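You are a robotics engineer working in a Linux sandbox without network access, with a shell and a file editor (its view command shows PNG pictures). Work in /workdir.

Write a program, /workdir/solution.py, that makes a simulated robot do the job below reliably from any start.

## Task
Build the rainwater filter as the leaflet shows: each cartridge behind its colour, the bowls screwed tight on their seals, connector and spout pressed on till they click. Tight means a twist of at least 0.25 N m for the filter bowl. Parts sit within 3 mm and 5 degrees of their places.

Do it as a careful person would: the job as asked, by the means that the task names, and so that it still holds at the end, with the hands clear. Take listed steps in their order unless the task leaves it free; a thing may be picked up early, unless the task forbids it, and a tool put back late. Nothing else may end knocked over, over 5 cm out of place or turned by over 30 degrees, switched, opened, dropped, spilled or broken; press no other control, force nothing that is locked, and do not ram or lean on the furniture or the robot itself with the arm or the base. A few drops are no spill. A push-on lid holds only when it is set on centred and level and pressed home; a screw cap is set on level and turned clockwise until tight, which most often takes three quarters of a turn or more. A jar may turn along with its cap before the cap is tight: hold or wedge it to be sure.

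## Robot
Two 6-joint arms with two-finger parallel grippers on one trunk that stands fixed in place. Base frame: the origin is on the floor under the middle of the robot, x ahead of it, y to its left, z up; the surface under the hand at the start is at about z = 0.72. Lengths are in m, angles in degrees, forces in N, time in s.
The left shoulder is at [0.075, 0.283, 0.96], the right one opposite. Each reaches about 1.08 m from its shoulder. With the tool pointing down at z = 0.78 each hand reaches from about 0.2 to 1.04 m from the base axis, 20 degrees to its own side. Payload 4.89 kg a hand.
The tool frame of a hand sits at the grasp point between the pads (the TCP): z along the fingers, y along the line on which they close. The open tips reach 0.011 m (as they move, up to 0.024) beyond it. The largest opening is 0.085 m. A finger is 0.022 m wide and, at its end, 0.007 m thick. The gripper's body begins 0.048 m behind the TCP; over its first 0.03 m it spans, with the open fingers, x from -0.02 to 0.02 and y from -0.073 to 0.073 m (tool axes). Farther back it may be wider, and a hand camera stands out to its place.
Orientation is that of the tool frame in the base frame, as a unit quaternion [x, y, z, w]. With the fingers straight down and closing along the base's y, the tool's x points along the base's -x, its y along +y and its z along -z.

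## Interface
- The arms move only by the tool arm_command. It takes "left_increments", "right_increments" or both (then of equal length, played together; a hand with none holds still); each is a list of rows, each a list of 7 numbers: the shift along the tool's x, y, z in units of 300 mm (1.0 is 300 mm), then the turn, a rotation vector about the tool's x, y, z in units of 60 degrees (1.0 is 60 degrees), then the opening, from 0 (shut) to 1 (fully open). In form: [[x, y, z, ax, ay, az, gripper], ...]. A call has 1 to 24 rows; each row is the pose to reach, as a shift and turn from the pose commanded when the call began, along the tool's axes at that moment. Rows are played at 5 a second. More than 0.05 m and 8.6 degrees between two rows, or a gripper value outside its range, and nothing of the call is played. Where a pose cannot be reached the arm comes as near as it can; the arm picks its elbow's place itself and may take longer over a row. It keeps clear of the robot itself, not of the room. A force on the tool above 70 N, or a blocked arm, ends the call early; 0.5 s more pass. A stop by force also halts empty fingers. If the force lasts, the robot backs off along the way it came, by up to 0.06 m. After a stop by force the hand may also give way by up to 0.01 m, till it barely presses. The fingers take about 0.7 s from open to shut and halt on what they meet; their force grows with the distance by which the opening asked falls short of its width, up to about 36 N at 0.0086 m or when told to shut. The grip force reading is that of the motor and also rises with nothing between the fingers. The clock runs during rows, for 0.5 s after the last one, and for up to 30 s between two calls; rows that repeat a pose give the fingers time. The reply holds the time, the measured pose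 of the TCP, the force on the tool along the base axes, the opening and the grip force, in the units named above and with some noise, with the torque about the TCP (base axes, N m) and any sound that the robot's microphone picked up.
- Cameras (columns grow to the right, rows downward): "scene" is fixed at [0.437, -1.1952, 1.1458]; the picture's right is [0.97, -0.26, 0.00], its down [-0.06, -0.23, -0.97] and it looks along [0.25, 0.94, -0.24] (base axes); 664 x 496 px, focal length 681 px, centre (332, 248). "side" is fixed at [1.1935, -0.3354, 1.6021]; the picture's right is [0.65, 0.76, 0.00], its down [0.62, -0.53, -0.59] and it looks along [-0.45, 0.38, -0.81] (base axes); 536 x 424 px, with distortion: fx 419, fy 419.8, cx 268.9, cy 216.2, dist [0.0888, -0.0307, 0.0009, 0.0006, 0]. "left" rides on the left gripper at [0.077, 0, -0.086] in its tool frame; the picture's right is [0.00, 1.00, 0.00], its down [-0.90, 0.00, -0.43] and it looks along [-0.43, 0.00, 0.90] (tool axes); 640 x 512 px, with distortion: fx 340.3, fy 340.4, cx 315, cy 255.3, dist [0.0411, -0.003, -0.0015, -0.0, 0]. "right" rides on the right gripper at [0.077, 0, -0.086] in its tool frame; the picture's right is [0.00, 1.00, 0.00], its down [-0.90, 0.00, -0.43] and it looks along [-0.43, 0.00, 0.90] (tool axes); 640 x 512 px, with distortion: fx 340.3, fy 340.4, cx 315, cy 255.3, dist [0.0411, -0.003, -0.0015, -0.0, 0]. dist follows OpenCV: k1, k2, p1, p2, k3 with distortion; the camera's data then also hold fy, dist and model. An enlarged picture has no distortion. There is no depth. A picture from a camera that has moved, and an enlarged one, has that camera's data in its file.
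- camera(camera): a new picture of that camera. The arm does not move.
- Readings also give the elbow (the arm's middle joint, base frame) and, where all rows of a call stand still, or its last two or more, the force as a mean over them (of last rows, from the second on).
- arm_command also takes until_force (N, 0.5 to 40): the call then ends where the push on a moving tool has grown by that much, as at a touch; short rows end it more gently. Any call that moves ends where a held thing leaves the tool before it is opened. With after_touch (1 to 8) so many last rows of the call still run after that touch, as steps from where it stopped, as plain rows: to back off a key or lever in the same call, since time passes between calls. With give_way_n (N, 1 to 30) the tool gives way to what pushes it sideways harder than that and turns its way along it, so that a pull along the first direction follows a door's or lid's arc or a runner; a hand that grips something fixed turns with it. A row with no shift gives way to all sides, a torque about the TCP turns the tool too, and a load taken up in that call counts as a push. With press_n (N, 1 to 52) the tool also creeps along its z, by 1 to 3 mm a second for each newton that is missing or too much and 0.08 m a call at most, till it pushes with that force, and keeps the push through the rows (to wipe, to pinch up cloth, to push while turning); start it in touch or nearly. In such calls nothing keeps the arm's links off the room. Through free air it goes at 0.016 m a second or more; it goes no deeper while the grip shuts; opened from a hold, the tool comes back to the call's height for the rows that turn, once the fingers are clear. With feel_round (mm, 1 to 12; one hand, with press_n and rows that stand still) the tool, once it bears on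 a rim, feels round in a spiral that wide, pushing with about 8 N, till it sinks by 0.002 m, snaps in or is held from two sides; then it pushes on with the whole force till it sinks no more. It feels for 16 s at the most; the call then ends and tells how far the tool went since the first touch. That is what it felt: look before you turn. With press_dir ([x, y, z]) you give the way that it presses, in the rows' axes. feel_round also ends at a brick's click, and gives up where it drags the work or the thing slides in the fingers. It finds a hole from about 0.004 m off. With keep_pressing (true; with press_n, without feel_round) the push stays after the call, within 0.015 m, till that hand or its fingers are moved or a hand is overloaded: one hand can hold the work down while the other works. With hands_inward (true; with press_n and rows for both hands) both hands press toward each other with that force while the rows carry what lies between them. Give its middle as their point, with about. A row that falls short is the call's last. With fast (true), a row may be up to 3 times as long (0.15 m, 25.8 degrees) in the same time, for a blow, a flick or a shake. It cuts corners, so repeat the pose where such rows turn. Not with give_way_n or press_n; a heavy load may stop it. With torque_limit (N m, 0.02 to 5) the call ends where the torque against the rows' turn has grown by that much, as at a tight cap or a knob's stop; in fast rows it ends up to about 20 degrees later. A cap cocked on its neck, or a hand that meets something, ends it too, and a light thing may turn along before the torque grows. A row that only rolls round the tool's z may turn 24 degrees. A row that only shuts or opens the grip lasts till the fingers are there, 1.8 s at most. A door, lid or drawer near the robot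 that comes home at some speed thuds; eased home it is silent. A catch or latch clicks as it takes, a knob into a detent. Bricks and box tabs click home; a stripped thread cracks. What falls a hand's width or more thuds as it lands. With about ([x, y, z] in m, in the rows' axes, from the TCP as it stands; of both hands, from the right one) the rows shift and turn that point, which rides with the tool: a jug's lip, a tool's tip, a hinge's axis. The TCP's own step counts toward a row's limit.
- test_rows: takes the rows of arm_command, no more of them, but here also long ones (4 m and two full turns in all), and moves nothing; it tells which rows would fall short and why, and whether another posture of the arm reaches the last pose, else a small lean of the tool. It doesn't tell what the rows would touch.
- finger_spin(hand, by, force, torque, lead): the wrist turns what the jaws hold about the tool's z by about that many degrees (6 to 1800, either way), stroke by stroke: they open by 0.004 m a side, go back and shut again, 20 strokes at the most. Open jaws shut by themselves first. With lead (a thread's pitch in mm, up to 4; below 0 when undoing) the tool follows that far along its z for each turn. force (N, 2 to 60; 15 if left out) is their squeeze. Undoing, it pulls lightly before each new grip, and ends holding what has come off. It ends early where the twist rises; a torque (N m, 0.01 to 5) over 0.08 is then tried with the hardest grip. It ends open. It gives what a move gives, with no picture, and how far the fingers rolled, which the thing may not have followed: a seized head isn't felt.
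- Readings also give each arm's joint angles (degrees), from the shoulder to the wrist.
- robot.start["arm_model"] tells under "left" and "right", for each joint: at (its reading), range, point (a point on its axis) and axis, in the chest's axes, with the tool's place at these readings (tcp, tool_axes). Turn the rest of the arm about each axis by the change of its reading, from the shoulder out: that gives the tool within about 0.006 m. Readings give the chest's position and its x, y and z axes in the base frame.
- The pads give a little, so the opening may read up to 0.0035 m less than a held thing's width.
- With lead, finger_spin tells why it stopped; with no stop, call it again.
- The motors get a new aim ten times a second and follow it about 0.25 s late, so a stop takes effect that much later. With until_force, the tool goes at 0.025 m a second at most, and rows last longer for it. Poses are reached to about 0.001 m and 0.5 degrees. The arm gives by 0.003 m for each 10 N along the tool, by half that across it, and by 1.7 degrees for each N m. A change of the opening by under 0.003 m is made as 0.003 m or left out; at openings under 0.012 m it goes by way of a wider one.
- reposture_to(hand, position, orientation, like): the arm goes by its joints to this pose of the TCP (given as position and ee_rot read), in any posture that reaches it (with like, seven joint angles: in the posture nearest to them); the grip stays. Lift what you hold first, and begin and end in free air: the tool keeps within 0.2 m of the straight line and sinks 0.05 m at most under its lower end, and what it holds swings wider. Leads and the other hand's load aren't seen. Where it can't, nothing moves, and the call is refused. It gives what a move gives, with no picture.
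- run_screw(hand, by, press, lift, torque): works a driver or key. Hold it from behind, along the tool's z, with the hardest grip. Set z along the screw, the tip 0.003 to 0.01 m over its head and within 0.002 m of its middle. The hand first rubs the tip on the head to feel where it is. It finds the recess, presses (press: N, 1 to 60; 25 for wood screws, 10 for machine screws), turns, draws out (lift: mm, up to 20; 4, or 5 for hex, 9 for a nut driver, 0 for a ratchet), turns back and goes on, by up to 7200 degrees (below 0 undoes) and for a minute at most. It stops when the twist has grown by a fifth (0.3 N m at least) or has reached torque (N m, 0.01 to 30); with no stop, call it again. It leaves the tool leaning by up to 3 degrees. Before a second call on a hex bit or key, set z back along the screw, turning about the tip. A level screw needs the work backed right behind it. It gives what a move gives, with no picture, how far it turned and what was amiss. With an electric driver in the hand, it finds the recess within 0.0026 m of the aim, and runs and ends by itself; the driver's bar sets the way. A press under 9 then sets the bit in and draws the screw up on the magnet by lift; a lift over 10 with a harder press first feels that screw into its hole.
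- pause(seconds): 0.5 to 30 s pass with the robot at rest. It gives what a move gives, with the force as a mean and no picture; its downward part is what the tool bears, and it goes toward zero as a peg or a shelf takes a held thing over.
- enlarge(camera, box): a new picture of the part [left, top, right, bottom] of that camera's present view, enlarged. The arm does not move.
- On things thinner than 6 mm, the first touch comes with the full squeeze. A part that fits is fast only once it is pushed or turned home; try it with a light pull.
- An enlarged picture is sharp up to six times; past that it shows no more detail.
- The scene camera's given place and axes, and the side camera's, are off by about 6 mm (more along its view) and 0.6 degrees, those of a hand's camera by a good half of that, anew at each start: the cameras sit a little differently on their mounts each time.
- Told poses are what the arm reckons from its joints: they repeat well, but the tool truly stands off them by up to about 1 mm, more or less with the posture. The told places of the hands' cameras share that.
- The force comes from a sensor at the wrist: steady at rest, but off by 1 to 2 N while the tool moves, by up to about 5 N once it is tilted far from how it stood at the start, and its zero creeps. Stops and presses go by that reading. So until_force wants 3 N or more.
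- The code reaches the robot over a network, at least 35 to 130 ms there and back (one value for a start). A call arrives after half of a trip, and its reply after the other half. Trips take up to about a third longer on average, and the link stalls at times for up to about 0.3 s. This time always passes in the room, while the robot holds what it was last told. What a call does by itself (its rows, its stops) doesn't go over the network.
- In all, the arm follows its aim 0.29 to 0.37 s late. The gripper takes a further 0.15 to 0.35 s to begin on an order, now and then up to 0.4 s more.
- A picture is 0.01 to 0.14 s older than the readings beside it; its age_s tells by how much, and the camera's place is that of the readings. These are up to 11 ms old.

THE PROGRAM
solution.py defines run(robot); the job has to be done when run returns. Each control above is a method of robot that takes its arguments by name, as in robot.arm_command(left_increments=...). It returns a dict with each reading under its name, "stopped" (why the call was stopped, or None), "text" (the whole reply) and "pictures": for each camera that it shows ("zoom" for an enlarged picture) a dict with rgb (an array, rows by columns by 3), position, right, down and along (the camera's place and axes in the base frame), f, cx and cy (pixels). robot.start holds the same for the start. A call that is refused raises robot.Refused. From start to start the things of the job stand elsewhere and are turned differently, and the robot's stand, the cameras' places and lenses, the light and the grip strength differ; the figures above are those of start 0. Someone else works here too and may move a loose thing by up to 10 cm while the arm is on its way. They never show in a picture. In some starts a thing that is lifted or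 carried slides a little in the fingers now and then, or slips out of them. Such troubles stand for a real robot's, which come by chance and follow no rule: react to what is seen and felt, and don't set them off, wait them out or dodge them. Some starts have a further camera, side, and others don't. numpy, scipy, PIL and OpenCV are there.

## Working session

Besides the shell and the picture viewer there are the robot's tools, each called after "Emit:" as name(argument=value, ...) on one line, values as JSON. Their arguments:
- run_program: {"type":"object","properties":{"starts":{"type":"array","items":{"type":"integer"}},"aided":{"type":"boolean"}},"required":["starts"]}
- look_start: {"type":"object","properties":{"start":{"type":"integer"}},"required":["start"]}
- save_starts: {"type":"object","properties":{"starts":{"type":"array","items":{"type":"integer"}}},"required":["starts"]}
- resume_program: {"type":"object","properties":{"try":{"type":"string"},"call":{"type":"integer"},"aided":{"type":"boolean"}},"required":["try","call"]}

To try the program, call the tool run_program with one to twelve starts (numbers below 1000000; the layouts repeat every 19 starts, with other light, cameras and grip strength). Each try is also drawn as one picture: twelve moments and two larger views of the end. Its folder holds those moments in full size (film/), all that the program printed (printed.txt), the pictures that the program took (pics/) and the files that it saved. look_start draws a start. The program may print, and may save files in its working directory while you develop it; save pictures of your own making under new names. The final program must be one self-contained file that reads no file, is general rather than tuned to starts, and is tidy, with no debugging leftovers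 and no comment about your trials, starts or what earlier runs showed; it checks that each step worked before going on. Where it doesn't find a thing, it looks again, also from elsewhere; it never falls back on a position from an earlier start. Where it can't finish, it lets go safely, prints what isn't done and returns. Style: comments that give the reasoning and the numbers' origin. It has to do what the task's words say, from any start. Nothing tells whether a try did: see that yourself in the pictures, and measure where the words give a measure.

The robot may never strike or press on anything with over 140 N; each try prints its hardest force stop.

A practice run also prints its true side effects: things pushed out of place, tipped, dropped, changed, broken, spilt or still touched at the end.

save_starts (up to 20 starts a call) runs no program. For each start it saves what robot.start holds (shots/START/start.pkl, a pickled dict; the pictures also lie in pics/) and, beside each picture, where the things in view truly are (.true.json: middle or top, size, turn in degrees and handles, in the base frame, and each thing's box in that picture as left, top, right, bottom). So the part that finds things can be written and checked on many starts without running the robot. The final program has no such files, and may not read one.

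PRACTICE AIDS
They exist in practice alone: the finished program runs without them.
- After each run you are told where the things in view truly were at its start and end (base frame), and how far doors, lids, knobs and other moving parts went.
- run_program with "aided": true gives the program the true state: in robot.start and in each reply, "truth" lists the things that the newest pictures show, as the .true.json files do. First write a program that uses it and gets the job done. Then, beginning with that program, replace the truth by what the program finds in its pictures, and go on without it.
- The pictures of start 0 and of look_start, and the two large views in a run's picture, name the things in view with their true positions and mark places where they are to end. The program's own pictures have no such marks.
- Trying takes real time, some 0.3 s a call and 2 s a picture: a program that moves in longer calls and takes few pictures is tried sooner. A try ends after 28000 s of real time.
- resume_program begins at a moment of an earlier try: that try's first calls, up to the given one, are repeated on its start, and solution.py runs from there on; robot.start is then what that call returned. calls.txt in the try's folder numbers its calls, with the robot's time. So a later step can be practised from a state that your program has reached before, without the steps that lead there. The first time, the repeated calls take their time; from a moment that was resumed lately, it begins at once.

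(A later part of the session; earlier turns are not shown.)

```bash
cd /workdir; cat src/tools.py; cat src/exp_lib.py; cat last.sh; cat mont.py; cat summ2.py; cat summ.txt
```

```text
import json,cv2,numpy as np
from scipy.spatial.transform import Rotation as Rot
def load(path):
    p=json.load(open(path[:-4]+'.json'))
    for k in('position','right','down','along','dist'):
        if k in p: p[k]=np.array(p[k],float)
    p['rgb']=cv2.imread(path)[...,::-1].copy(); return p
def proj(pic,P):
    d=np.asarray(P,float)-pic['position']; x=d@pic['right']/(d@pic['along']); y=d@pic['down']/(d@pic['along'])
    if 'dist' in pic:
        k1,k2,p1,p2,k3=pic['dist']; r2=x*x+y*y; s=1+k1*r2+k2*r2*r2+k3*r2**3
        x,y=x*s+2*p1*x*y+p2*(r2+2*x*x),y*s+p1*(r2+2*y*y)+2*p2*x*y
    return np.stack([pic['f']*x+pic['cx'],pic.get('fy',pic['f'])*y+pic['cy']],-1)
def ortho(pic,c,ex,ey,xr,yr,res,grid=0.01):
    xs=np.arange(xr[0],xr[1],res); ys=np.arange(yr[1],yr[0],-res)
    P=np.asarray(c)+xs[None,:,None]*np.asarray(ex)+ys[:,None,None]*np.asarray(ey)
    uv=proj(pic,P).astype(np.float32); im=cv2.remap(pic['rgb'][...,::-1].copy(),uv[...,0],uv[...,1],cv2.INTER_CUBIC)
    im=(255*(im/255.)**0.7).astype(np.uint8); ov=im.copy()
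    for x in np.arange(np.ceil(xr[0]/grid)*grid,xr[1],grid):
        u=int(round((x-xr[0])/res)); cv2.line(ov,(u,0),(u,im.shape[0]),(0,255,0),1); cv2.putText(im,'%d'%round(x*1000),(u-8,12),0,0.35,(0,0,255),1);cv2.putText(ov,'%d'%round(x*1000),(u-8,12),0,0.35,(0,0,255),1)
    for y in np.arange(np.ceil(yr[0]/grid)*grid,yr[1],grid):
        v=int(round((yr[1]-y)/res)); cv2.line(ov,(0,v),(im.shape[1],v),(0,255,0),1); cv2.putText(im,'%d'%round(y*1000),(0,v+4),0,0.35,(0,0,255),1);cv2.putText(ov,'%d'%round(y*1000),(0,v+4),0,0.35,(0,0,255),1)
    return cv2.addWeighted(im,0.7,ov,0.3,0)
def facing(pic,c):
    d=np.asarray(c)-pic['position']; d[2]=0; d/=np.linalg.norm(d); return np.array([d[1],-d[0],0])
def sheet(ims,out,cols):
    h=max(i.shape[0] for i in ims); w=max(i.shape[1] for i in ims); o=[]
    for i in ims:
        c=np.zeros((h,w,3),np.uint8); c[:i.shape[0],:i.shape[1]]=i; o.append(c)
    while len(o)%cols: o.append(np.zeros((h,w,3),np.uint8))
    cv2.imwrite(out,np.vstack([np.hstack(o[i:i+cols]) for i in range(0,len(o),cols)]))
import numpy as np, cv2, time, pickle
from scipy.spatial.transform import Rotation as Rot
def pose(p,R):
    T=np.eye(4); T[:3,:3]=R; T[:3,3]=p; return T
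def down(yaw=0,tilt=0):
    # yaw: azimuth the camera looks toward (deg); tilt: tool z leans toward that azimuth
    return Rot.from_euler('z',yaw,degrees=True).as_matrix()@Rot.from_euler('y',-tilt,degrees=True).as_matrix()@np.diag([-1.,1,-1])
class Bot:
    def __init__(s,robot):
        s.r=robot; s.last=robot.start; s.cmd={}; s.g={}
        for h in('left','right'):
            s.cmd[h]=s.meas(h); s.g[h]=min(1,s.last[h+'_width']/0.085)
    def meas(s,h): return pose(s.last[h+'_position'],Rot.from_quat(s.last[h+'_ee_rot']).as_matrix())
    def show(s,h,tag=''):
        l=s.last
        if not getattr(s,'quiet',0): print(tag,'t',l['clock'],l[h+'_position'],'F',l[h+'_ft_force'],'Tz',l[h+'_torque'][2],'q7',l[h+'_joint angles'][6],'w',l[h+'_width'],[x[:150].replace('the force on the tool changed by as much as was asked; the commanded pose now lies on the row','TOUCH') for x in l['text'].split('\n') if not x.startswith(('left','right','chest','clock'))])
    def move(s,h,T,g=None,step=0.04,rs=8,hold=0,tag='',**kw):
        g=s.g[h] if g is None else g
        while True:
            A=s.cmd[h]; D=np.linalg.inv(A)@T; rv=Rot.from_matrix(D[:3,:3]).as_rotvec(degrees=True)
            n=max(1,int(np.ceil(max(np.linalg.norm(D[:3,3])/step,np.linalg.norm(rv)/rs))))
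            m=min(n,24-hold)
            rows=[[*(D[:3,3]*k/n/0.3),*(rv*k/n/60),g] for k in range(1,m+1)]
            rows=[[float(x) for x in r] for r in rows]
            if m==n: rows+=[rows[-1]]*hold
            t=time.time()
            s.last=s.r.arm_command(**{h+'_increments':rows},**kw); s.g[h]=g
            s.cmd[h]=A@pose(D[:3,3]*m/n,Rot.from_rotvec(rv*m/n,degrees=True).as_matrix())
            s.show(h,tag+' r%.0f'%(time.time()-t))
            if s.last['stopped'] or kw: s.cmd[h]=s.meas(h); return s.last
            if m==n:
                if hold>=2 and np.linalg.norm(s.last[h+'_ft_force'])<2.5: s.cmd[h]=s.meas(h)
                return s.last
    def rel(s,h,d,**kw):
        T=s.cmd[h].copy(); T[:3,3]+=d; return s.move(h,T,**kw)
    def grip(s,h,w,**kw): return s.move(h,s.cmd[h],g=min(1,w/0.085),**kw)
def things(robot,name): return [t for t in robot.start['truth'] if t['name']==name]
import sys
def tolog():
    sys.stdout=open('log.txt','w',buffering=1)
def proj(pic,P):
    d=np.asarray(P,float)-pic['position']; x=d@pic['right']/(d@pic['along']); y=d@pic['down']/(d@pic['along'])
    if 'dist' in pic:
        k1,k2,p1,p2,k3=pic['dist']; r2=x*x+y*y; s=1+k1*r2+k2*r2*r2+k3*r2**3
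        x,y=x*s+2*p1*x*y+p2*(r2+2*x*x),y*s+p1*(r2+2*y*y)+2*p2*x*y
    return np.stack([pic['f']*x+pic['cx'],pic.get('fy',pic['f'])*y+pic['cy']],-1)
def campic(b,h):
    p=dict(b.r.start['pictures'][h])
    if h in('left','right'):
        T0=pose(b.r.start[h+'_position'],Rot.from_quat(b.r.start[h+'_ee_rot']).as_matrix()); D=b.meas(h)@np.linalg.inv(T0)
        p['position']=D[:3,:3]@p['position']+D[:3,3]
        for k in('right','down','along'): p[k]=D[:3,:3]@p[k]
    return p
def zoom(b,cam,P,rad):
    p=campic(b,cam); u,v=proj(p,P); r=p['f']*rad/((np.asarray(P)-p['position'])@p['along']); H,W=p['rgb'].shape[:2]
    return b.r.enlarge(camera=cam,box=[int(max(0,u-r*W/H)),int(max(0,v-r)),int(min(W,u+r*W/H)),int(min(H,v+r))])
def truth(b,name,cam='scene'):
    r=b.r.camera(camera=cam)
    for t in r['truth']:
        if name in t['name']: print('   truth',t['name'],t['centre'],t['size'],t['yaw'],t['tilt'],t['foot_top_z'])
    return r['truth']
def basept(robot,s,z):
    t=things(robot,'filter base')[0]; a=np.radians(t['yaw']); return np.array([t['centre'][0]+s*np.cos(a),t['centre'][1]+s*np.sin(a),z])
#!/bin/bash
# usage: last.sh [cols w h]  -> prints log of the newest run and tiles its pictures into v/a.png
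cd /workdir; d=$(ls -d runs/* | tail -1); echo $d; sed -e 's/\["[a-z]* joints allow[^"]*"\]//; s/"[a-z]* joints allow[^"]*",\?//; s/ stop None//; s/ real [0-9.]*//' $d/log.txt | cut -c1-330; tail -5 $d/printed.txt
python3 mont.py v/a.png ${1:-4} ${2:-480} ${3:-384} $(ls $d/pics/*png | grep -v /000_)
import sys,cv2,numpy as np
def mont(files,out,cols=3,w=640,h=500):
    ims=[]
    for f in files:
        im=cv2.imread(f); 
        s=min(w/im.shape[1],h/im.shape[0]); im=cv2.resize(im,None,fx=s,fy=s,interpolation=cv2.INTER_AREA if s<1 else cv2.INTER_CUBIC)
        c=np.zeros((h,w,3),np.uint8); c[:im.shape[0],:im.shape[1]]=im
        cv2.putText(c,f[-32:],(4,14),0,0.45,(0,255,255),1)
        ims.append(c)
    while len(ims)%cols: ims.append(np.zeros((h,w,3),np.uint8))
    cv2.imwrite(out,np.vstack([np.hstack(ims[i:i+cols]) for i in range(0,len(ims),cols)]))
if __name__=='__main__':
    mont(sys.argv[5:],sys.argv[1],int(sys.argv[2]),int(sys.argv[3]),int(sys.argv[4]))
import json,pickle,sys
for s in map(int,sys.argv[1:]):
    t=json.load(open(f'shots/{s}/pics/000_scene.true.json'))['things']
    st=pickle.load(open(f'shots/{s}/start.pkl','rb'))
    print('==',s,s%19,list(st['pictures']),st['left_position'],st['right_position'], st['pictures']['scene']['position'],st['pictures']['scene']['f'],st['pictures']['left']['f'],st['pictures']['left']['rgb'].shape,st['pictures']['left'].get('dist'))
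    for x in t:
        if x['name'] in('filter base','swivel spout'): print('   ',x['name'],x['centre'],x['yaw'],x['tilt'])
== 0 ['scene', 'right', 'left', 'side'] [0.5785, 0.3403, 1.0196] [0.5472, -0.1179, 1.0666] [0.0001, 0.0, 0.9598] [ 0.437  -1.1952  1.1458]
    filter base [0.761, 0.008, 0.754] [0.36, 0.1, 0.068] 163.0 0 [0.72, 0.788] 
    bowl seal [0.62, -0.218, 0.735] [0.06, 0.06, 0.005] -96.0 0 [0.733, 0.738] 
    white cartridge [0.833, 0.277, 0.77] [0.04, 0.04, 0.1] -96.0 0 [0.72, 0.82] 
    bowl seal [0.705, -0.226, 0.735] [0.06, 0.06, 0.005] -96.0 0 [0.733, 0.738] 
    blue cartridge [0.659, 0.27, 0.77] [0.04, 0.04, 0.1] -128.0 0 [0.72, 0.82] 
    bowl seal [0.79, -0.234, 0.735] [0.06, 0.06, 0.005] -96.0 0 [0.733, 0.738] 
    black cartridge [0.737, 0.209, 0.77] [0.04, 0.04, 0.1] -87.0 0 [0.72, 0.82] 
    filter bowl [0.649, 0.353, 0.78] [0.058, 0.058, 0.12] -85.0 0 [0.72, 0.84] 
    filter bowl [0.74, 0.378, 0.78] [0.058, 0.058, 0.12] -66.0 0 [0.72, 0.84] 
    filter bowl [0.924, 0.372, 0.78] [0.058, 0.058, 0.12] -109.0 0 [0.72, 0.84] 
    hose connector [0.761, -0.405, 0.748] [0.03, 0.029, 0.056] -59.0 0 [0.72, 0.776] 
    swivel spout [0.914, -0.188, 0.735] [0.071, 0.022, 0.133] 21.0 100 [0.71, 0.76] 
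    seal rest [0.705, -0.226, 0.726] [0.25, 0.07, 0.013] -6.0 0 [0.72, 0.733] 
== 1 ['scene', 'right', 'left', 'side'] [0.5907, 0.2954, 0.9698] [0.6395, -0.2212, 1.0526] [0.0001, 0.0001, 0.9601] [ 0.3241 -0.8348  1.2097]
    filter base [0.752, 0.02, 0.754] [0.36, 0.1, 0.068] 9.0 0 [0.72, 0.788] 
    bowl seal [0.637, -0.317, 0.735] [0.06, 0.06, 0.005] -113.0 0 [0.733, 0.738] 
    white cartridge [0.759, 0.186, 0.77] [0.04, 0.04, 0.1] -104.0 0 [0.72, 0.82] 
    bowl seal [0.715, -0.351, 0.735] [0.06, 0.06, 0.005] -113.0 0 [0.733, 0.738] 
    blue cartridge [0.654, 0.168, 0.77] [0.04, 0.04, 0.1] 155.0 0 [0.72, 0.82] 
    bowl seal [0.794, -0.384, 0.735] [0.06, 0.06, 0.005] -113.0 0 [0.733, 0.738] 
    black cartridge [0.823, 0.157, 0.77] [0.04, 0.04, 0.1] -97.0 0 [0.72, 0.82] 
    filter bowl [0.609, 0.39, 0.78] [0.058, 0.058, 0.12] -154.0 0 [0.72, 0.84] 
    filter bowl [0.777, 0.337, 0.78] [0.058, 0.058, 0.12] -70.0 0 [0.72, 0.84] 
    filter bowl [0.89, 0.345, 0.78] [0.058, 0.058, 0.12] -60.0 0 [0.72, 0.84] 
    hose connector [0.92, -0.454, 0.748] [0.03, 0.029, 0.056] -124.0 0 [0.72, 0.776] 
    swivel spout [0.808, -0.161, 0.798] [0.071, 0.022, 0.133] -110.0 0 [0.732, 0.865] 
    seal rest [0.715, -0.351, 0.726] [0.25, 0.07, 0.013] -23.0 0 [0.72, 0.733] 
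    spout stand [0.817, -0.138, 0.735] [0.072, 0.072, 0.03] -110.0 0 [0.72, 0.75] 
== 2 ['scene', 'right', 'left', 'side'] [0.3496, 0.9002, 1.0172] [0.4713, 0.0507, 1.0663] [0.0, 0.0002, 0.96] [ 1.1527 -0.7345  1.1363]
    filter base [0.579, 0.418, 0.754] [0.36, 0.1, 0.068] 130.0 0 [0.72, 0.788] 
    bowl seal [0.643, 0.138, 0.735] [0.06, 0.06, 0.005] -46.0 0 [0.733, 0.738] 
    white cartridge [0.53, 0.65, 0.77] [0.04, 0.04, 0.1] -17.0 0 [0.72, 0.82] 
    bowl seal [0.705, 0.197, 0.735] [0.06, 0.06, 0.005] -46.0 0 [0.733, 0.738] 
    blue cartridge [0.337, 0.547, 0.77] [0.04, 0.04, 0.1] -31.0 0 [0.72, 0.82] 
    bowl seal [0.766, 0.255, 0.735] [0.06, 0.06, 0.005] -46.0 0 [0.733, 0.738] 
    black cartridge [0.409, 0.625, 0.77] [0.04, 0.04, 0.1] 35.0 0 [0.72, 0.82] 
    filter bowl [0.258, 0.611, 0.78] [0.058, 0.058, 0.12] -21.0 0 [0.72, 0.84] 
    filter bowl [0.3, 0.699, 0.78] [0.058, 0.058, 0.12] -39.0 0 [0.72, 0.84] 
    filter bowl [0.434, 0.748, 0.78] [0.058, 0.058, 0.12] -64.0 0 [0.72, 0.84] 
    hose connector [0.899, 0.163, 0.748] [0.03, 0.029, 0.056] 99.0 0 [0.72, 0.776] 
    swivel spout [0.828, 0.357, 0.798] [0.071, 0.022, 0.133] -27.0 0 [0.732, 0.865] 
    seal rest [0.705, 0.197, 0.726] [0.25, 0.07, 0.013] 44.0 0 [0.72, 0.733] 
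== 3 ['scene', 'right', 'left', 'side'] [0.4984, 0.3367, 0.9728] [0.566, -0.1871, 1.0576] [-0.0001, -0.0001, 0.96] [ 0.6405 -0.9176  1.1367]
    filter base [0.766, 0.06, 0.754] [0.36, 0.1, 0.068] -14.0 0 [0.72, 0.788] 
    bowl seal [0.622, -0.268, 0.735] [0.06, 0.06, 0.005] -95.0 0 [0.733, 0.738] 
    white cartridge [0.869, 0.208, 0.77] [0.04, 0.04, 0.1] 22.0 0 [0.72, 0.82] 
    bowl seal [0.707, -0.275, 0.735] [0.06, 0.06, 0.005] -95.0 0 [0.733, 0.738] 
    blue cartridge [0.7, 0.287, 0.77] [0.04, 0.04, 0.1] -20.0 0 [0.72, 0.82] 
    bowl seal [0.792, -0.281, 0.735] [0.06, 0.06, 0.005] -95.0 0 [0.733, 0.738] 
    black cartridge [0.767, 0.292, 0.77] [0.04, 0.04, 0.1] -67.0 0 [0.72, 0.82] 
    filter bowl [0.603, 0.341, 0.78] [0.058, 0.058, 0.12] -123.0 0 [0.72, 0.84] 
    filter bowl [0.732, 0.382, 0.78] [0.058, 0.058, 0.12] -126.0 0 [0.72, 0.84] 
    filter bowl [0.942, 0.357, 0.78] [0.058, 0.058, 0.12] -84.0 0 [0.72, 0.84] 
    hose connector [0.806, -0.455, 0.748] [0.03, 0.029, 0.056] -127.0 0 [0.72, 0.776] 
    swivel spout [0.915, -0.271, 0.735] [0.071, 0.022, 0.133] -178.0 89 [0.718, 0.752] 
    seal rest [0.707, -0.275, 0.726] [0.25, 0.07, 0.013] -5.0 0 [0.72, 0.733] 
== 4 ['scene', 'right', 'left', 'side'] [0.3504, 0.892, 0.9697] [0.5562, 0.0688, 1.0419] [-0.0001, -0.0, 0.96] [ 1.0652 -0.774   1.2265]
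    filter base [0.574, 0.392, 0.754] [0.36, 0.1, 0.068] 151.0 0 [0.72, 0.788] 
    bowl seal [0.692, 0.108, 0.735] [0.06, 0.06, 0.005] -73.0 0 [0.733, 0.738] 
    white cartridge [0.566, 0.719, 0.77] [0.04, 0.04, 0.1] -21.0 0 [0.72, 0.82] 
    bowl seal [0.773, 0.133, 0.735] [0.06, 0.06, 0.005] -73.0 0 [0.733, 0.738] 
    blue cartridge [0.386, 0.601, 0.77] [0.04, 0.04, 0.1] -13.0 0 [0.72, 0.82] 
    bowl seal [0.854, 0.158, 0.735] [0.06, 0.06, 0.005] -73.0 0 [0.733, 0.738] 
    black cartridge [0.587, 0.601, 0.77] [0.04, 0.04, 0.1] -21.0 0 [0.72, 0.82] 
    filter bowl [0.21, 0.59, 0.78] [0.058, 0.058, 0.12] -26.0 0 [0.72, 0.84] 
    filter bowl [0.333, 0.696, 0.78] [0.058, 0.058, 0.12] -40.0 0 [0.72, 0.84] 
    filter bowl [0.391, 0.765, 0.78] [0.058, 0.058, 0.12] -46.0 0 [0.72, 0.84] 
    hose connector [0.94, 0.258, 0.748] [0.03, 0.029, 0.056] -55.0 0 [0.72, 0.776] 
    swivel spout [0.958, 0.324, 0.728] [0.071, 0.022, 0.133] -90.0 94 [0.712, 0.744] 
    seal rest [0.773, 0.133, 0.726] [0.25, 0.07, 0.013] 17.0 0 [0.72, 0.733] 
== 5 ['scene', 'right', 'left', 'side'] [0.5703, 0.3696, 1.0621] [0.543, -0.1392, 1.0636] [0.0001, -0.0, 0.9599] [ 0.4471 -0.8303  1.1508]
    filter base [0.695, 0.013, 0.754] [0.36, 0.1, 0.068] 94.0 0 [0.72, 0.788] 
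    bowl seal [0.542, -0.261, 0.735] [0.06, 0.06, 0.005] -83.0 0 [0.733, 0.738] 
    white cartridge [0.783, 0.259, 0.77] [0.04, 0.04, 0.1] 88.0 0 [0.72, 0.82] 
    bowl seal [0.627, -0.25, 0.735] [0.06, 0.06, 0.005] -83.0 0 [0.733, 0.738] 
    blue cartridge [0.565, 0.186, 0.77] [0.04, 0.04, 0.1] -54.0 0 [0.72, 0.82] 
    bowl seal [0.711, -0.239, 0.735] [0.06, 0.06, 0.005] -83.0 0 [0.733, 0.738] 
    black cartridge [0.68, 0.278, 0.77] [0.04, 0.04, 0.1] -68.0 0 [0.72, 0.82] 
    filter bowl [0.585, 0.372, 0.78] [0.058, 0.058, 0.12] -127.0 0 [0.72, 0.84] 
    filter bowl [0.7, 0.371, 0.78] [0.058, 0.058, 0.12] -119.0 0 [0.72, 0.84] 
    filter bowl [0.859, 0.409, 0.78] [0.058, 0.058, 0.12] -85.0 0 [0.72, 0.84] 
    hose connector [0.779, -0.365, 0.748] [0.03, 0.029, 0.056] 111.0 0 [0.72, 0.776] 
    swivel spout [0.808, -0.149, 0.798] [0.071, 0.022, 0.133] -93.0 0 [0.732, 0.865] 
    seal rest [0.627, -0.25, 0.726] [0.25, 0.07, 0.013] 7.0 0 [0.72, 0.733] 
    spout stand [0.81, -0.124, 0.735] [0.072, 0.072, 0.03] -93.0 0 [0.72, 0.75] 
== 6 ['scene', 'right', 'left', 'side'] [0.6237, 0.3294, 1.0264] [0.5196, -0.2109, 1.0759] [0.0001, 0.0001, 0.96] [0.3795 0.8055 1.1872]
    filter base [0.688, -0.062, 0.754] [0.36, 0.1, 0.068] -107.0 0 [0.72, 0.788] 
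< truncated lines 207-248 >
...0.072, 0.03] -90.0 0 [0.72, 0.75] 
== 9 ['scene', 'right', 'left', 'side'] [0.6851, 0.3622, 1.0523] [0.5443, -0.1366, 1.0438] [0.0, -0.0002, 0.9601] [ 0.5481 -1.2036  1.1698]
    filter base [0.699, -0.033, 0.754] [0.36, 0.1, 0.068] -118.0 0 [0.72, 0.788] 
    bowl seal [0.595, -0.284, 0.735] [0.06, 0.06, 0.005] -98.0 0 [0.733, 0.738] 
    white cartridge [0.877, 0.164, 0.77] [0.04, 0.04, 0.1] -170.0 0 [0.72, 0.82] 
    bowl seal [0.679, -0.296, 0.735] [0.06, 0.06, 0.005] -98.0 0 [0.733, 0.738] 
    blue cartridge [0.659, 0.202, 0.77] [0.04, 0.04, 0.1] -59.0 0 [0.72, 0.82] 
    bowl seal [0.763, -0.309, 0.735] [0.06, 0.06, 0.005] -98.0 0 [0.733, 0.738] 
    black cartridge [0.778, 0.271, 0.77] [0.04, 0.04, 0.1] -66.0 0 [0.72, 0.82] 
    filter bowl [0.633, 0.331, 0.78] [0.058, 0.058, 0.12] -80.0 0 [0.72, 0.84] 
    filter bowl [0.761, 0.346, 0.78] [0.058, 0.058, 0.12] -83.0 0 [0.72, 0.84] 
    filter bowl [0.891, 0.334, 0.78] [0.058, 0.058, 0.12] -54.0 0 [0.72, 0.84] 
    hose connector [0.924, -0.338, 0.748] [0.03, 0.029, 0.056] 58.0 0 [0.72, 0.776] 
    swivel spout [0.9, -0.227, 0.798] [0.071, 0.022, 0.133] -88.0 0 [0.732, 0.865] 
    seal rest [0.679, -0.296, 0.726] [0.25, 0.07, 0.013] -8.0 0 [0.72, 0.733] 
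== 10 ['scene', 'right', 'left', 'side'] [0.6822, 0.3827, 1.0501] [0.6508, -0.1678, 0.9768] [0.0, 0.0001, 0.9599] [ 0.2826 -0.7463  1.0569]
    filter base [0.749, 0.063, 0.754] [0.36, 0.1, 0.068] 142.0 0 [0.72, 0.788] 
    bowl seal [0.611, -0.26, 0.735] [0.06, 0.06, 0.005] -90.0 0 [0.733, 0.738] 
    white cartridge [0.816, 0.341, 0.77] [0.04, 0.04, 0.1] -89.0 0 [0.72, 0.82] 
    bowl seal [0.696, -0.259, 0.735] [0.06, 0.06, 0.005] -90.0 0 [0.733, 0.738] 
    blue cartridge [0.587, 0.277, 0.77] [0.04, 0.04, 0.1] -27.0 0 [0.72, 0.82] 
    bowl seal [0.781, -0.259, 0.735] [0.06, 0.06, 0.005] -90.0 0 [0.733, 0.738] 
    black cartridge [0.8, 0.282, 0.77] [0.04, 0.04, 0.1] -168.0 0 [0.72, 0.82] 
    filter bowl [0.648, 0.377, 0.78] [0.058, 0.058, 0.12] 38.0 0 [0.72, 0.84] 
    filter bowl [0.757, 0.429, 0.78] [0.058, 0.058, 0.12] -72.0 0 [0.72, 0.84] 
    filter bowl [0.955, 0.283, 0.78] [0.058, 0.058, 0.12] -106.0 0 [0.72, 0.84] 
    hose connector [0.756, -0.385, 0.748] [0.03, 0.029, 0.056] -74.0 0 [0.72, 0.776] 
    swivel spout [0.88, -0.221, 0.798] [0.071, 0.022, 0.133] -102.0 0 [0.732, 0.865] 
    seal rest [0.696, -0.259, 0.726] [0.25, 0.07, 0.013] 0.0 0 [0.72, 0.733] 
    spout stand [0.885, -0.197, 0.735] [0.072, 0.072, 0.03] -102.0 0 [0.72, 0.75] 
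== 11 ['scene', 'right', 'left', 'side'] [0.6187, 0.3399, 1.0178] [0.627, -0.1717, 0.9851] [0.0001, 0.0, 0.9601] [ 0.654  -0.8758  1.0964]
    filter base [0.76, 0.02, 0.754] [0.36, 0.1, 0.068] -144.0 0 [0.72, 0.788] 
    bowl seal [0.617, -0.353, 0.735] [0.06, 0.06, 0.005] -60.0 0 [0.733, 0.738] 
    white cartridge [0.862, 0.218, 0.77] [0.04, 0.04, 0.1] -125.0 0 [0.72, 0.82] 
    bowl seal [0.69, -0.31, 0.735] [0.06, 0.06, 0.005] -60.0 0 [0.733, 0.738] 
    blue cartridge [0.668, 0.243, 0.77] [0.04, 0.04, 0.1] -111.0 0 [0.72, 0.82] 
    bowl seal [0.764, -0.268, 0.735] [0.06, 0.06, 0.005] -60.0 0 [0.733, 0.738] 
    black cartridge [0.768, 0.224, 0.77] [0.04, 0.04, 0.1] -60.0 0 [0.72, 0.82] 
    filter bowl [0.668, 0.319, 0.78] [0.058, 0.058, 0.12] -96.0 0 [0.72, 0.84] 
    filter bowl [0.749, 0.299, 0.78] [0.058, 0.058, 0.12] 82.0 0 [0.72, 0.84] 
    filter bowl [0.911, 0.341, 0.78] [0.058, 0.058, 0.12] 55.0 0 [0.72, 0.84] 
    hose connector [0.943, -0.338, 0.748] [0.03, 0.029, 0.056] -175.0 0 [0.72, 0.776] 
    swivel spout [0.878, -0.22, 0.798] [0.071, 0.022, 0.133] -96.0 0 [0.732, 0.865] 
    seal rest [0.69, -0.31, 0.726] [0.25, 0.07, 0.013] 30.0 0 [0.72, 0.733] 
    spout stand [0.881, -0.196, 0.735] [0.072, 0.072, 0.03] -96.0 0 [0.72, 0.75] 
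== 12 ['scene', 'right', 'left', 'side'] [0.3502, 0.8966, 1.0604] [0.5601, 0.0016, 1.0077] [-0.0001, 0.0001, 0.96] [ 0.7873 -0.5054  1.2278]
    filter base [0.551, 0.359, 0.754] [0.36, 0.1, 0.068] -69.0 0 [0.72, 0.788] 
    bowl seal [0.711, 0.105, 0.735] [0.06, 0.06, 0.005] -31.0 0 [0.733, 0.738] 
    white cartridge [0.516, 0.688, 0.77] [0.04, 0.04, 0.1] -8.0 0 [0.72, 0.82] 
    bowl seal [0.754, 0.178, 0.735] [0.06, 0.06, 0.005] -31.0 0 [0.733, 0.738] 
    blue cartridge [0.373, 0.501, 0.77] [0.04, 0.04, 0.1] -156.0 0 [0.72, 0.82] 
    bowl seal [0.796, 0.231, 0.741] [0.06, 0.06, 0.005] 6.0 27 [0.719, 0.762] 
    black cartridge [0.428, 0.627, 0.77] [0.04, 0.04, 0.1] -48.0 0 [0.72, 0.82] 
    filter bowl [0.217, 0.571, 0.78] [0.058, 0.058, 0.12] -74.0 0 [0.72, 0.84] 
    filter bowl [0.339, 0.66, 0.78] [0.058, 0.058, 0.12] 5.0 0 [0.72, 0.84] 
    filter bowl [0.446, 0.814, 0.78] [0.058, 0.058, 0.12] -77.0 0 [0.72, 0.84] 
    hose connector [0.91, 0.119, 0.748] [0.03, 0.029, 0.056] -61.0 0 [0.72, 0.776] 
    swivel spout [0.836, 0.257, 0.737] [0.071, 0.022, 0.133] 164.0 96 [0.707, 0.768] 
    seal rest [0.754, 0.178, 0.726] [0.25, 0.07, 0.013] 59.0 0 [0.72, 0.733] 
== 13 ['scene', 'right', 'left', 'side'] [0.5592, 0.3107, 1.0761] [0.5764, -0.2232, 1.0349] [0.0002, 0.0, 0.9603] [ 0.1509 -0.6428  1.1217]
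    filter base [0.761, 0.008, 0.754] [0.36, 0.1, 0.068] 176.0 0 [0.72, 0.788] 
    bowl seal [0.6, -0.271, 0.735] [0.06, 0.06, 0.005] -81.0 0 [0.733, 0.738] 
    white cartridge [0.844, 0.276, 0.77] [0.04, 0.04, 0.1] -103.0 0 [0.72, 0.82] 
    bowl seal [0.684, -0.258, 0.735] [0.06, 0.06, 0.005] -81.0 0 [0.733, 0.738] 
    blue cartridge [0.714, 0.196, 0.77] [0.04, 0.04, 0.1] -90.0 0 [0.72, 0.82] 
    bowl seal [0.768, -0.245, 0.735] [0.06, 0.06, 0.005] -81.0 0 [0.733, 0.738] 
    black cartridge [0.702, 0.121, 0.77] [0.04, 0.04, 0.1] -62.0 0 [0.72, 0.82] 
    filter bowl [0.621, 0.373, 0.78] [0.058, 0.058, 0.12] -71.0 0 [0.72, 0.84] 
    filter bowl [0.728, 0.385, 0.78] [0.058, 0.058, 0.12] -78.0 0 [0.72, 0.84] 
    filter bowl [0.965, 0.299, 0.78] [0.058, 0.058, 0.12] -72.0 0 [0.72, 0.84] 
    hose connector [0.853, -0.369, 0.748] [0.03, 0.029, 0.056] -170.0 0 [0.72, 0.776] 
    swivel spout [0.869, -0.214, 0.734] [0.071, 0.022, 0.133] 11.0 95 [0.708, 0.759] 
    seal rest [0.684, -0.258, 0.726] [0.25, 0.07, 0.013] 9.0 0 [0.72, 0.733] 
    spout stand [0.89, -0.2, 0.735] [0.072, 0.072, 0.03] -90.0 0 [0.72, 0.75] 
== 14 ['scene', 'right', 'left', 'side'] [0.5469, 0.296, 1.0241] [0.5315, -0.1772, 0.9982] [-0.0, 0.0, 0.96] [ 0.2356 -0.786   1.1541]
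    filter base [0.664, 0.031, 0.754] [0.36, 0.1, 0.068] -100.0 0 [0.72, 0.788] 
    bowl seal [0.557, -0.282, 0.735] [0.06, 0.06, 0.005] -78.0 0 [0.733, 0.738] 
    white cartridge [0.806, 0.324, 0.77] [0.04, 0.04, 0.1] -59.0 0 [0.72, 0.82] 
    bowl seal [0.64, -0.265, 0.735] [0.06, 0.06, 0.005] -78.0 0 [0.733, 0.738] 
    blue cartridge [0.53, 0.208, 0.77] [0.04, 0.04, 0.1] -82.0 0 [0.72, 0.82] 
    bowl seal [0.723, -0.247, 0.735] [0.06, 0.06, 0.005] -78.0 0 [0.733, 0.738] 
    black cartridge [0.812, 0.217, 0.77] [0.04, 0.04, 0.1] -128.0 0 [0.72, 0.82] 
    filter bowl [0.623, 0.353, 0.78] [0.058, 0.058, 0.12] -92.0 0 [0.72, 0.84] 
    filter bowl [0.709, 0.401, 0.78] [0.058, 0.058, 0.12] -138.0 0 [0.72, 0.84] 
    filter bowl [0.911, 0.394, 0.78] [0.058, 0.058, 0.12] -100.0 0 [0.72, 0.84] 
    hose connector [0.82, -0.42, 0.748] [0.03, 0.029, 0.056] -93.0 0 [0.72, 0.776] 
    swivel spout [0.897, -0.286, 0.728] [0.071, 0.022, 0.133] 32.0 94 [0.712, 0.744] 
    seal rest [0.64, -0.265, 0.726] [0.25, 0.07, 0.013] 12.0 0 [0.72, 0.733] 
    spout stand [0.84, -0.15, 0.735] [0.072, 0.072, 0.03] -90.0 0 [0.72, 0.75] 
== 15 ['scene', 'right', 'left', 'side'] [0.6388, 0.4594, 1.0628] [0.5899, -0.1113, 1.0683] [0.0001, 0.0001, 0.9601] [ 0.3349 -0.7472  1.1658]
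    filter base [0.747, 0.118, 0.754] [0.36, 0.1, 0.068] 0.0 0 [0.72, 0.788] 
    bowl seal [0.61, -0.29, 0.735] [0.06, 0.06, 0.005] -84.0 0 [0.733, 0.738] 
    white cartridge [0.903, 0.267, 0.77] [0.04, 0.04, 0.1] 160.0 0 [0.72, 0.82] 
    bowl seal [0.695, -0.282, 0.735] [0.06, 0.06, 0.005] -84.0 0 [0.733, 0.738] 
    blue cartridge [0.626, 0.286, 0.77] [0.04, 0.04, 0.1] -104.0 0 [0.72, 0.82] 
    bowl seal [0.779, -0.273, 0.735] [0.06, 0.06, 0.005] -84.0 0 [0.733, 0.738] 
    black cartridge [0.731, 0.264, 0.77] [0.04, 0.04, 0.1] -71.0 0 [0.72, 0.82] 
    filter bowl [0.634, 0.371, 0.78] [0.058, 0.058, 0.12] -92.0 0 [0.72, 0.84] 
    filter bowl [0.751, 0.438, 0.78] [0.058, 0.058, 0.12] -110.0 0 [0.72, 0.84] 
    filter bowl [0.821, 0.34, 0.78] [0.058, 0.058, 0.12] -86.0 0 [0.72, 0.84] 
    hose connector [0.977, -0.298, 0.748] [0.03, 0.029, 0.056] 152.0 0 [0.72, 0.776] 
    swivel spout [0.786, -0.106, 0.735] [0.071, 0.022, 0.133] 5.0 99 [0.71, 0.76] 
    spout stand [0.77, -0.082, 0.735] [0.072, 0.072, 0.03] -69.0 0 [0.72, 0.75] 
    seal rest [0.695, -0.282, 0.726] [0.25, 0.07, 0.013] 6.0 0 [0.72, 0.733] 
== 16 ['scene', 'right', 'left', 'side'] [0.6575, 0.2435, 1.0583] [0.5369, -0.1609, 0.9743] [0.0001, 0.0, 0.9601] [ 0.3431 -0.8859  1.1498]
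    filter base [0.678, -0.034, 0.754] [0.36, 0.1, 0.068] -73.0 0 [0.72, 0.788] 
    bowl seal [0.618, -0.323, 0.735] [0.06, 0.06, 0.005] -94.0 0 [0.733, 0.738] 
    white cartridge [0.846, 0.166, 0.77] [0.04, 0.04, 0.1] -64.0 0 [0.72, 0.82] 
    bowl seal [0.703, -0.329, 0.735] [0.06, 0.06, 0.005] -94.0 0 [0.733, 0.738] 
    blue cartridge [0.637, 0.191, 0.77] [0.04, 0.04, 0.1] -83.0 0 [0.72, 0.82] 
    bowl seal [0.788, -0.334, 0.735] [0.06, 0.06, 0.005] -94.0 0 [0.733, 0.738] 
    black cartridge [0.746, 0.256, 0.77] [0.04, 0.04, 0.1] -156.0 0 [0.72, 0.82] 
    filter bowl [0.642, 0.301, 0.78] [0.058, 0.058, 0.12] -99.0 0 [0.72, 0.84] 
    filter bowl [0.775, 0.34, 0.78] [0.058, 0.058, 0.12] -90.0 0 [0.72, 0.84] 
    filter bowl [0.869, 0.32, 0.78] [0.058, 0.058, 0.12] -122.0 0 [0.72, 0.84] 
    hose connector [0.905, -0.441, 0.748] [0.03, 0.029, 0.056] -116.0 0 [0.72, 0.776] 
    swivel spout [0.796, -0.16, 0.745] [0.071, 0.022, 0.133] 78.0 73 [0.71, 0.781] 
    seal rest [0.703, -0.329, 0.726] [0.25, 0.07, 0.013] -4.0 0 [0.72, 0.733] 
    spout stand [0.834, -0.138, 0.735] [0.072, 0.072, 0.03] -86.0 0 [0.72, 0.75] 
== 17 ['scene', 'right', 'left', 'side'] [0.6363, 0.2281, 1.0521] [0.5262, -0.1926, 1.0166] [0.0001, 0.0, 0.96] [ 0.4983 -0.8345  1.255 ]
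    filter base [0.794, -0.012, 0.754] [0.36, 0.1, 0.068] 178.0 0 [0.72, 0.788] 
    bowl seal [0.702, -0.332, 0.735] [0.06, 0.06, 0.005] -82.0 0 [0.733, 0.738] 
    white cartridge [0.807, 0.163, 0.77] [0.04, 0.04, 0.1] -101.0 0 [0.72, 0.82] 
    bowl seal [0.787, -0.32, 0.735] [0.06, 0.06, 0.005] -82.0 0 [0.733, 0.738] 
    blue cartridge [0.703, 0.164, 0.77] [0.04, 0.04, 0.1] -90.0 0 [0.72, 0.82] 
    bowl seal [0.871, -0.308, 0.735] [0.06, 0.06, 0.005] -82.0 0 [0.733, 0.738] 
    black cartridge [0.819, 0.087, 0.77] [0.04, 0.04, 0.1] -84.0 0 [0.72, 0.82] 
    filter bowl [0.672, 0.336, 0.78] [0.058, 0.058, 0.12] -81.0 0 [0.72, 0.84] 
    filter bowl [0.794, 0.267, 0.78] [0.058, 0.058, 0.12] -56.0 0 [0.72, 0.84] 
    filter bowl [0.991, 0.284, 0.78] [0.058, 0.058, 0.12] 140.0 0 [0.72, 0.84] 
    hose connector [1.053, -0.385, 0.748] [0.03, 0.029, 0.056] 75.0 0 [0.72, 0.776] 
    swivel spout [0.93, -0.205, 0.735] [0.071, 0.022, 0.133] -177.0 86 [0.718, 0.752] 
    seal rest [0.787, -0.32, 0.726] [0.25, 0.07, 0.013] 8.0 0 [0.72, 0.733] 
== 18 ['scene', 'right', 'left', 'side'] [0.6998, 0.3534, 0.9825] [0.6849, -0.2293, 1.0381] [0.0001, -0.0001, 0.96] [ 0.4699 -0.788   1.1188]
    filter base [0.78, 0.007, 0.754] [0.36, 0.1, 0.068] -4.0 0 [0.72, 0.788] 
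    bowl seal [0.675, -0.336, 0.735] [0.06, 0.06, 0.005] -70.0 0 [0.733, 0.738] 
    white cartridge [0.811, 0.309, 0.77] [0.04, 0.04, 0.1] 45.0 0 [0.72, 0.82] 
    bowl seal [0.755, -0.307, 0.735] [0.06, 0.06, 0.005] -70.0 0 [0.733, 0.738] 
    blue cartridge [0.809, 0.198, 0.77] [0.04, 0.04, 0.1] -36.0 0 [0.72, 0.82] 
    bowl seal [0.835, -0.279, 0.735] [0.06, 0.06, 0.005] -70.0 0 [0.733, 0.738] 
    black cartridge [0.675, 0.15, 0.77] [0.04, 0.04, 0.1] 41.0 0 [0.72, 0.82] 
    filter bowl [0.726, 0.37, 0.78] [0.058, 0.058, 0.12] -88.0 0 [0.72, 0.84] 
    filter bowl [0.817, 0.431, 0.78] [0.058, 0.058, 0.12] -68.0 0 [0.72, 0.84] 
    filter bowl [0.981, 0.313, 0.78] [0.058, 0.058, 0.12] -72.0 0 [0.72, 0.84] 
    hose connector [0.922, -0.276, 0.748] [0.03, 0.029, 0.056] -122.0 0 [0.72, 0.776] 
    swivel spout [0.837, -0.143, 0.798] [0.071, 0.022, 0.133] -120.0 0 [0.732, 0.865] 
    seal rest [0.755, -0.307, 0.726] [0.25, 0.07, 0.013] 20.0 0 [0.72, 0.733] 
    spout stand [0.849, -0.121, 0.735] [0.072, 0.072, 0.03] -120.0 0 [0.72, 0.75] 
dict_keys(['stopped', 'text', 'clock', 'left_position', 'left_ee_rot', 'left_ft_force', 'left_torque', 'left_width', 'left_gripper_force', 'left_joint angles', 'left_elbow', 'right_position', 'right_ee_rot', 'right_ft_force', 'right_torque', 'right_width', 'right_gripper_force', 'right_joint angles', 'right_elbow', 'chest position', 'chest axes', 'pictures', 'arm_model'])
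clock: 0.0
left_position: [0.6998, 0.3534, 0.9825]
left_ee_rot: [0.0, 1.0, 0.0, 0.0]
left_ft_force: [0.0, 0.0, 0.0]
left_torque: [0.0, 0.0, 0.0]
left_width: 0.0853
left_gripper_force: 0.0
left_joint angles: [-6.1, 22.0, 0.0, 87.3, 109.3, 90.0, -6.1]
left_elbow: [0.2188, 0.43, 1.3542]
right_position: [0.6849, -0.2293, 1.0381]
right_ee_rot: [0.0, 1.0, 0.0, 0.0]
right_ft_force: [0.0, 0.0, 0.0]
right_torque: [0.0, 0.0, 0.0]
right_width: 0.0853
right_gripper_force: 0.0
right_joint angles: [5.1, 21.4, 0.0, 79.7, 101.1, 90.0, 5.1]
right_elbow: [0.2139, -0.399, 1.356]
chest position: [0.0001, -0.0001, 0.96]
chest axes: [[1.0, 0.0, 0.0], [0.0, 1.0, 0.0], [0.0, 0.0, 1.0]]
{'left': {'at': [-6.09, 21.97, 0.0, 87.34, 109.32, 89.99, -6.1], 'range': [[-170.0, 170.0], [-95.0, 112.0], [0.0, 0.0], [2.0, 164.0], [-66.0, 273.0], [-170.0, 170.0], [-175.0, 175.0]], 'point': [[0.06, 0.42, 0.0], [0.0747, 0.2828, 0.0], [0.0747, 0.2828, 0.0], [0.2188, 0.4299, 0.3941], [0.5867, 0.4692, 0.2646], [0.6002, 0.3429, 0.2646], [0.6997, 0.3535, 0.1646]], 'axis': [[0.0, 0.0, -1.0], [-0.1062, 0.9943, 0.0], [0.0, 0.0, 0.0], [-0.1062, 0.9943, 0.0], [0.1062, -0.9943, 0.0], [0.9943, 0.1062, 0.0003], [-0.0003, 0.0002, 1.0]], 'slides': [False, False, False, False, False, False, False], 'tcp': [0.6997, 0.3535, 0.0225], 'tool_axes': [[-1.0, 0.0, -0.0003], [0.0, 1.0, -0.0002], [0.0003, -0.0002, -1.0]]}, 'right': {'at': [5.14, 21.36, 0.0, 79.74, 101.08, 90.0, 5.15], 'range': [[-170.0, 170.0], [-95.0, 112.0], [0.0, 0.0], [2.0, 164.0], [-66.0, 273.0], [-170.0, 170.0], [-175.0, 175.0]], 'point': [[0.06, -0.42, 0.0], [0.0477, -0.2826, 0.0], [0.0477, -0.2826, 0.0], [0.2136, -0.3992, 0.3958], [0.5967, -0.3647, 0.3203], [0.5853, -0.2383, 0.3203], [0.6849, -0.2293, 0.2203]], 'axis': [[0.0, 0.0, 1.0], [-0.0895, 0.996, 0.0], [0.0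, 0.0, 0.0], [-0.0895, 0.996, 0.0], [0.0895, -0.996, 0.0], [-0.996, -0.0895, 0.0003], [-0.0003, 0.0, -1.0]], 'slides': [False, False, False, False, False, False, False], 'tcp': [0.6849, -0.2293, 0.0783], 'tool_axes': [[-1.0, 0.0002, 0.0003], [0.0002, 1.0, 0.0], [-0.0003, 0.0, -1.0]]}}
```

View /workdir/start0/pics/000_side.png

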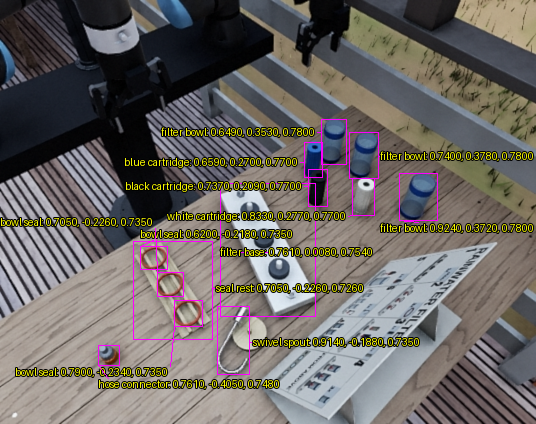

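```bash
cd /workdir; python3 mont.py v/a.png 3 640 512 shots/0/pics/000_left.png shots/0/pics/000_right.png shots/0/pics/000_scene.png shots/12/pics/000_left.png shots/12/pics/000_right.png shots/12/pics/000_side.png; cat solution.py; cat shots/5/pics/000_right.true.json | head -c 1500; cat shots/5/pics/000_right.json
```

```text
import sys,os; sys.path.insert(0,'/workdir/src')
from exp_lib import *
def rz(a): return pose([0,0,0],Rot.from_euler('z',a,degrees=True).as_matrix())
def run(robot):
    tolog()
    b=Bot(robot); h='right'
    S=things(robot,'bowl seal')
    def tr(n,cam=None):
        r=robot.camera(camera=cam or h); print('   ',[(t['centre'],t['yaw'],t['tilt']) for t in r['truth'] if n in t['name'] or t['name']=='filter base'][:2])
    b.quiet=1
    c=np.array(S[0]['centre']); R=down(7); off=-R[:,1]*0.0265
    b.move(h,pose(np.array([c[0],c[1],0.85])+off,R),g=0.016/0.085)
    b.move(h,pose(np.array([c[0],c[1],0.758])+off,R),hold=1,step=0.02)
    b.grip(h,0.0,hold=1); b.rel(h,[0,0,0.09],step=0.03)
    R=down(4); off=-R[:,1]*0.0265
    b.move(h,pose(basept(robot,0.09,0.84)+off,R)); b.rel(h,[0,0,-0.046],hold=1,step=0.02)
    b.grip(h,0.012,hold=1); b.rel(h,[0,0,0.15])
    # connector, 1.5 mm off
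    c=np.array(things(robot,'hose connector')[0]['centre']); R=down(4)
    b.move(h,pose([c[0],c[1],0.95],R),g=0.6); b.move(h,pose([c[0],c[1],0.767],R),hold=1); b.quiet=0; b.grip(h,0,hold=1); b.rel(h,[0,0,0.2])
    b.move(h,pose(basept(robot,-0.158,0.95)+[0.0015,0,0],R)); b.rel(h,[0,0,-0.125],hold=2); tr('connector')
    b.rel(h,[0,0,-0.03],step=0.002,until_force=4); tr('connector')
    for f in (5,10,15,20,26):
        b.move(h,b.cmd[h],hold=7,press_n=f)
    tr('connector'); b.rel(h,[0,0,0.004],step=0.001,until_force=6,tag='pull')
    b.grip(h,0.05,hold=1); b.rel(h,[0,0,0.15],hold=2); tr('connector')
    # spout from above
    st=np.array(things(robot,'spout stand')[0]['centre']); R=down(-93)
    b.quiet=1
    b.move(h,pose([st[0],st[1],0.97],R),g=0.4); b.move(h,pose([st[0],st[1],0.83],R),hold=2); tr('spout'); b.quiet=0; b.grip(h,0,hold=1); b.rel(h,[0,0,0.12],step=0.02); tr('swivel')
    b.move(h,pose([0.68,-0.1,0.95],down(0))); R=down(94)
    b.move(h,pose(basept(robot,0.158,0.95)+[0.001,0,0],R)); b.rel(h,[0,0,-0.07],hold=2); tr('swivel')
    b.rel(h,[0,0,-0.03],step=0.002,until_force=4); tr('swivel')
    for f in (5,10,15,20,26):
        b.move(h,b.cmd[h],hold=7,press_n=f)
    tr('swivel'); b.move(h,b.cmd[h]@rz(20),rs=2,torque_limit=0.2,tag='swivel'); tr('swivel')
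    b.grip(h,0.04,hold=1); b.rel(h,[0,0,0.15],hold=2); tr('swivel')
    b.quiet=1; b.move(h,pose([0.6,-0.3,1.0],down(0)))
    h='left'
    c=np.array(things(robot,'filter bowl')[0]['centre']); R=down(80)
    b.move(h,pose([c[0],c[1],0.97],R),g=0.08/0.085)
    b.move(h,pose([c[0],c[1],0.838],R)); b.grip(h,0,hold=1); b.rel(h,[0,0,0.19]); R=down(4)
    b.move(h,pose(basept(robot,0.09,1.02),R),hold=2);  b.move(h,pose(basept(robot,0.09,0.9),R),hold=2)
    b.quiet=0
    b.rel(h,[0,0,-0.03],step=0.003,until_force=4)
    z0=b.meas(h)[2,3]; turned=0
    b.grip(h,0.068,hold=1); b.move(h,pose(basept(robot,0.09,0.9),R),hold=2)
    for i in range(5):
        q=b.last[h+'_joint angles'][6]
        # left wrist: joint 7 falls as the tool rolls clockwise
        b.move(h,b.cmd[h]@rz(-(165-q)/2),rs=24); b.move(h,b.cmd[h]@rz(-(165-q)/2),rs=24)
        T=b.cmd[h].copy(); T[:3,3]=basept(robot,0.09,z0-turned/360*0.003); b.move(h,T,hold=2)
        b.grip(h,0,hold=1); q=b.last[h+'_joint angles'][6]
        A=330 if turned<900 else 160; rs=24 if turned<900 else 4
        n=min(24,int(np.ceil(A/rs))); A=min(A,n*rs)
        rows=[[0,0,0.003*A*k/n/360/0.3,0,0,A*k/n/60,0] for k in range(1,n+1)]
        t=time.time(); b.last=robot.arm_command(left_increments=rows,torque_limit=0.2); b.show(h,'stroke r%.0f'%(time.time()-t)); b.cmd[h]=b.meas(h)
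        turned+=q-b.last[h+'_joint angles'][6]; print('turned',turned)
        if b.last['stopped']: break
        b.grip(h,0.068,hold=1)
    for i in range(7):
        b.last=robot.arm_command(left_increments=[[0,0,0,0,0,1/60,0],[0,0,0,0,0,2/60,0],[0,0,0,0,0,2/60,0]]); b.show(h,'2deg')
        if abs(b.last['left_torque'][2])>0.6: break
    tr('filter bowl'); b.cmd[h]=b.meas(h); b.grip(h,0.07,hold=1); b.rel(h,[0,0,0.1],hold=2); tr('filter bowl')
{"time_s": 0.0, "things": [{"name": "filter base", "centre": [0.695, 0.013, 0.754], "size": [0.36, 0.1, 0.068], "yaw": 94.0, "tilt": 0, "foot_top_z": [0.72, 0.788], "box": [290, 231, 571, 318]}, {"name": "bowl seal", "centre": [0.542, -0.261, 0.735], "size": [0.06, 0.06, 0.005], "yaw": -83.0, "tilt": 0, "foot_top_z": [0.733, 0.738], "box": [185, 138, 237, 190]}, {"name": "white cartridge", "centre": [0.783, 0.259, 0.77], "size": [0.04, 0.04, 0.1], "yaw": 88.0, "tilt": 0, "foot_top_z": [0.72, 0.82], "box": [560, 311, 644, 382]}, {"name": "bowl seal", "centre": [0.627, -0.25, 0.735], "size": [0.06, 0.06, 0.005], "yaw": -83.0, "tilt": 0, "foot_top_z": [0.733, 0.738], "box": [205, 208, 251, 252]}, {"name": "blue cartridge", "centre": [0.565, 0.186, 0.77], "size": [0.04, 0.04, 0.1], "yaw": -54.0, "tilt": 0, "foot_top_z": [0.72, 0.82], "box": [555, 161, 644, 221]}, {"name": "bowl seal", "centre": [0.711, -0.239, 0.735], "size": [0.06, 0.06, 0.005], "yaw": -83.0, "tilt": 0, "foot_top_z": [0.733, 0.738], "box": [221, 267, 264, 305]}, {"name": "black cartridge", "centre": [0.68, 0.278, 0.77], "size": [0.04, 0.04, 0.1], "yaw": -68.0, "tilt": 0, "foot_top_z": [0.72, 0.82], "box": [598, 247, 643, 296]}, {"name": "filter bowl", "centre": [0.585, 0.372, 0.78], "size": [0.058, 0.058, 0.12], "yaw": -127.0, "tilt": 0, "foot_top_z": [0.72, 0.84]},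 {"name": "filter bowl", "centre": [0.7, 0.371, 0.78], "size": [0.058, 0.058, 0.12], "yaw": -119.0, "tilt": 0, "foot_top_z": [0.72, 0.84]}, {"name": {"position": [0.4662, -0.1402, 1.1501], "right": [-0.0002, 1.0, 0.0013], "down": [0.9029, -0.0004, 0.4299], "along": [0.4299, 0.0013, -0.9029], "f": 340.3, "cx": 315.0, "cy": 255.3, "fy": 340.4, "dist": [0.0411, -0.003, -0.0015, -0.0, 0], "model": "radial", "age_s": 0.098}
```

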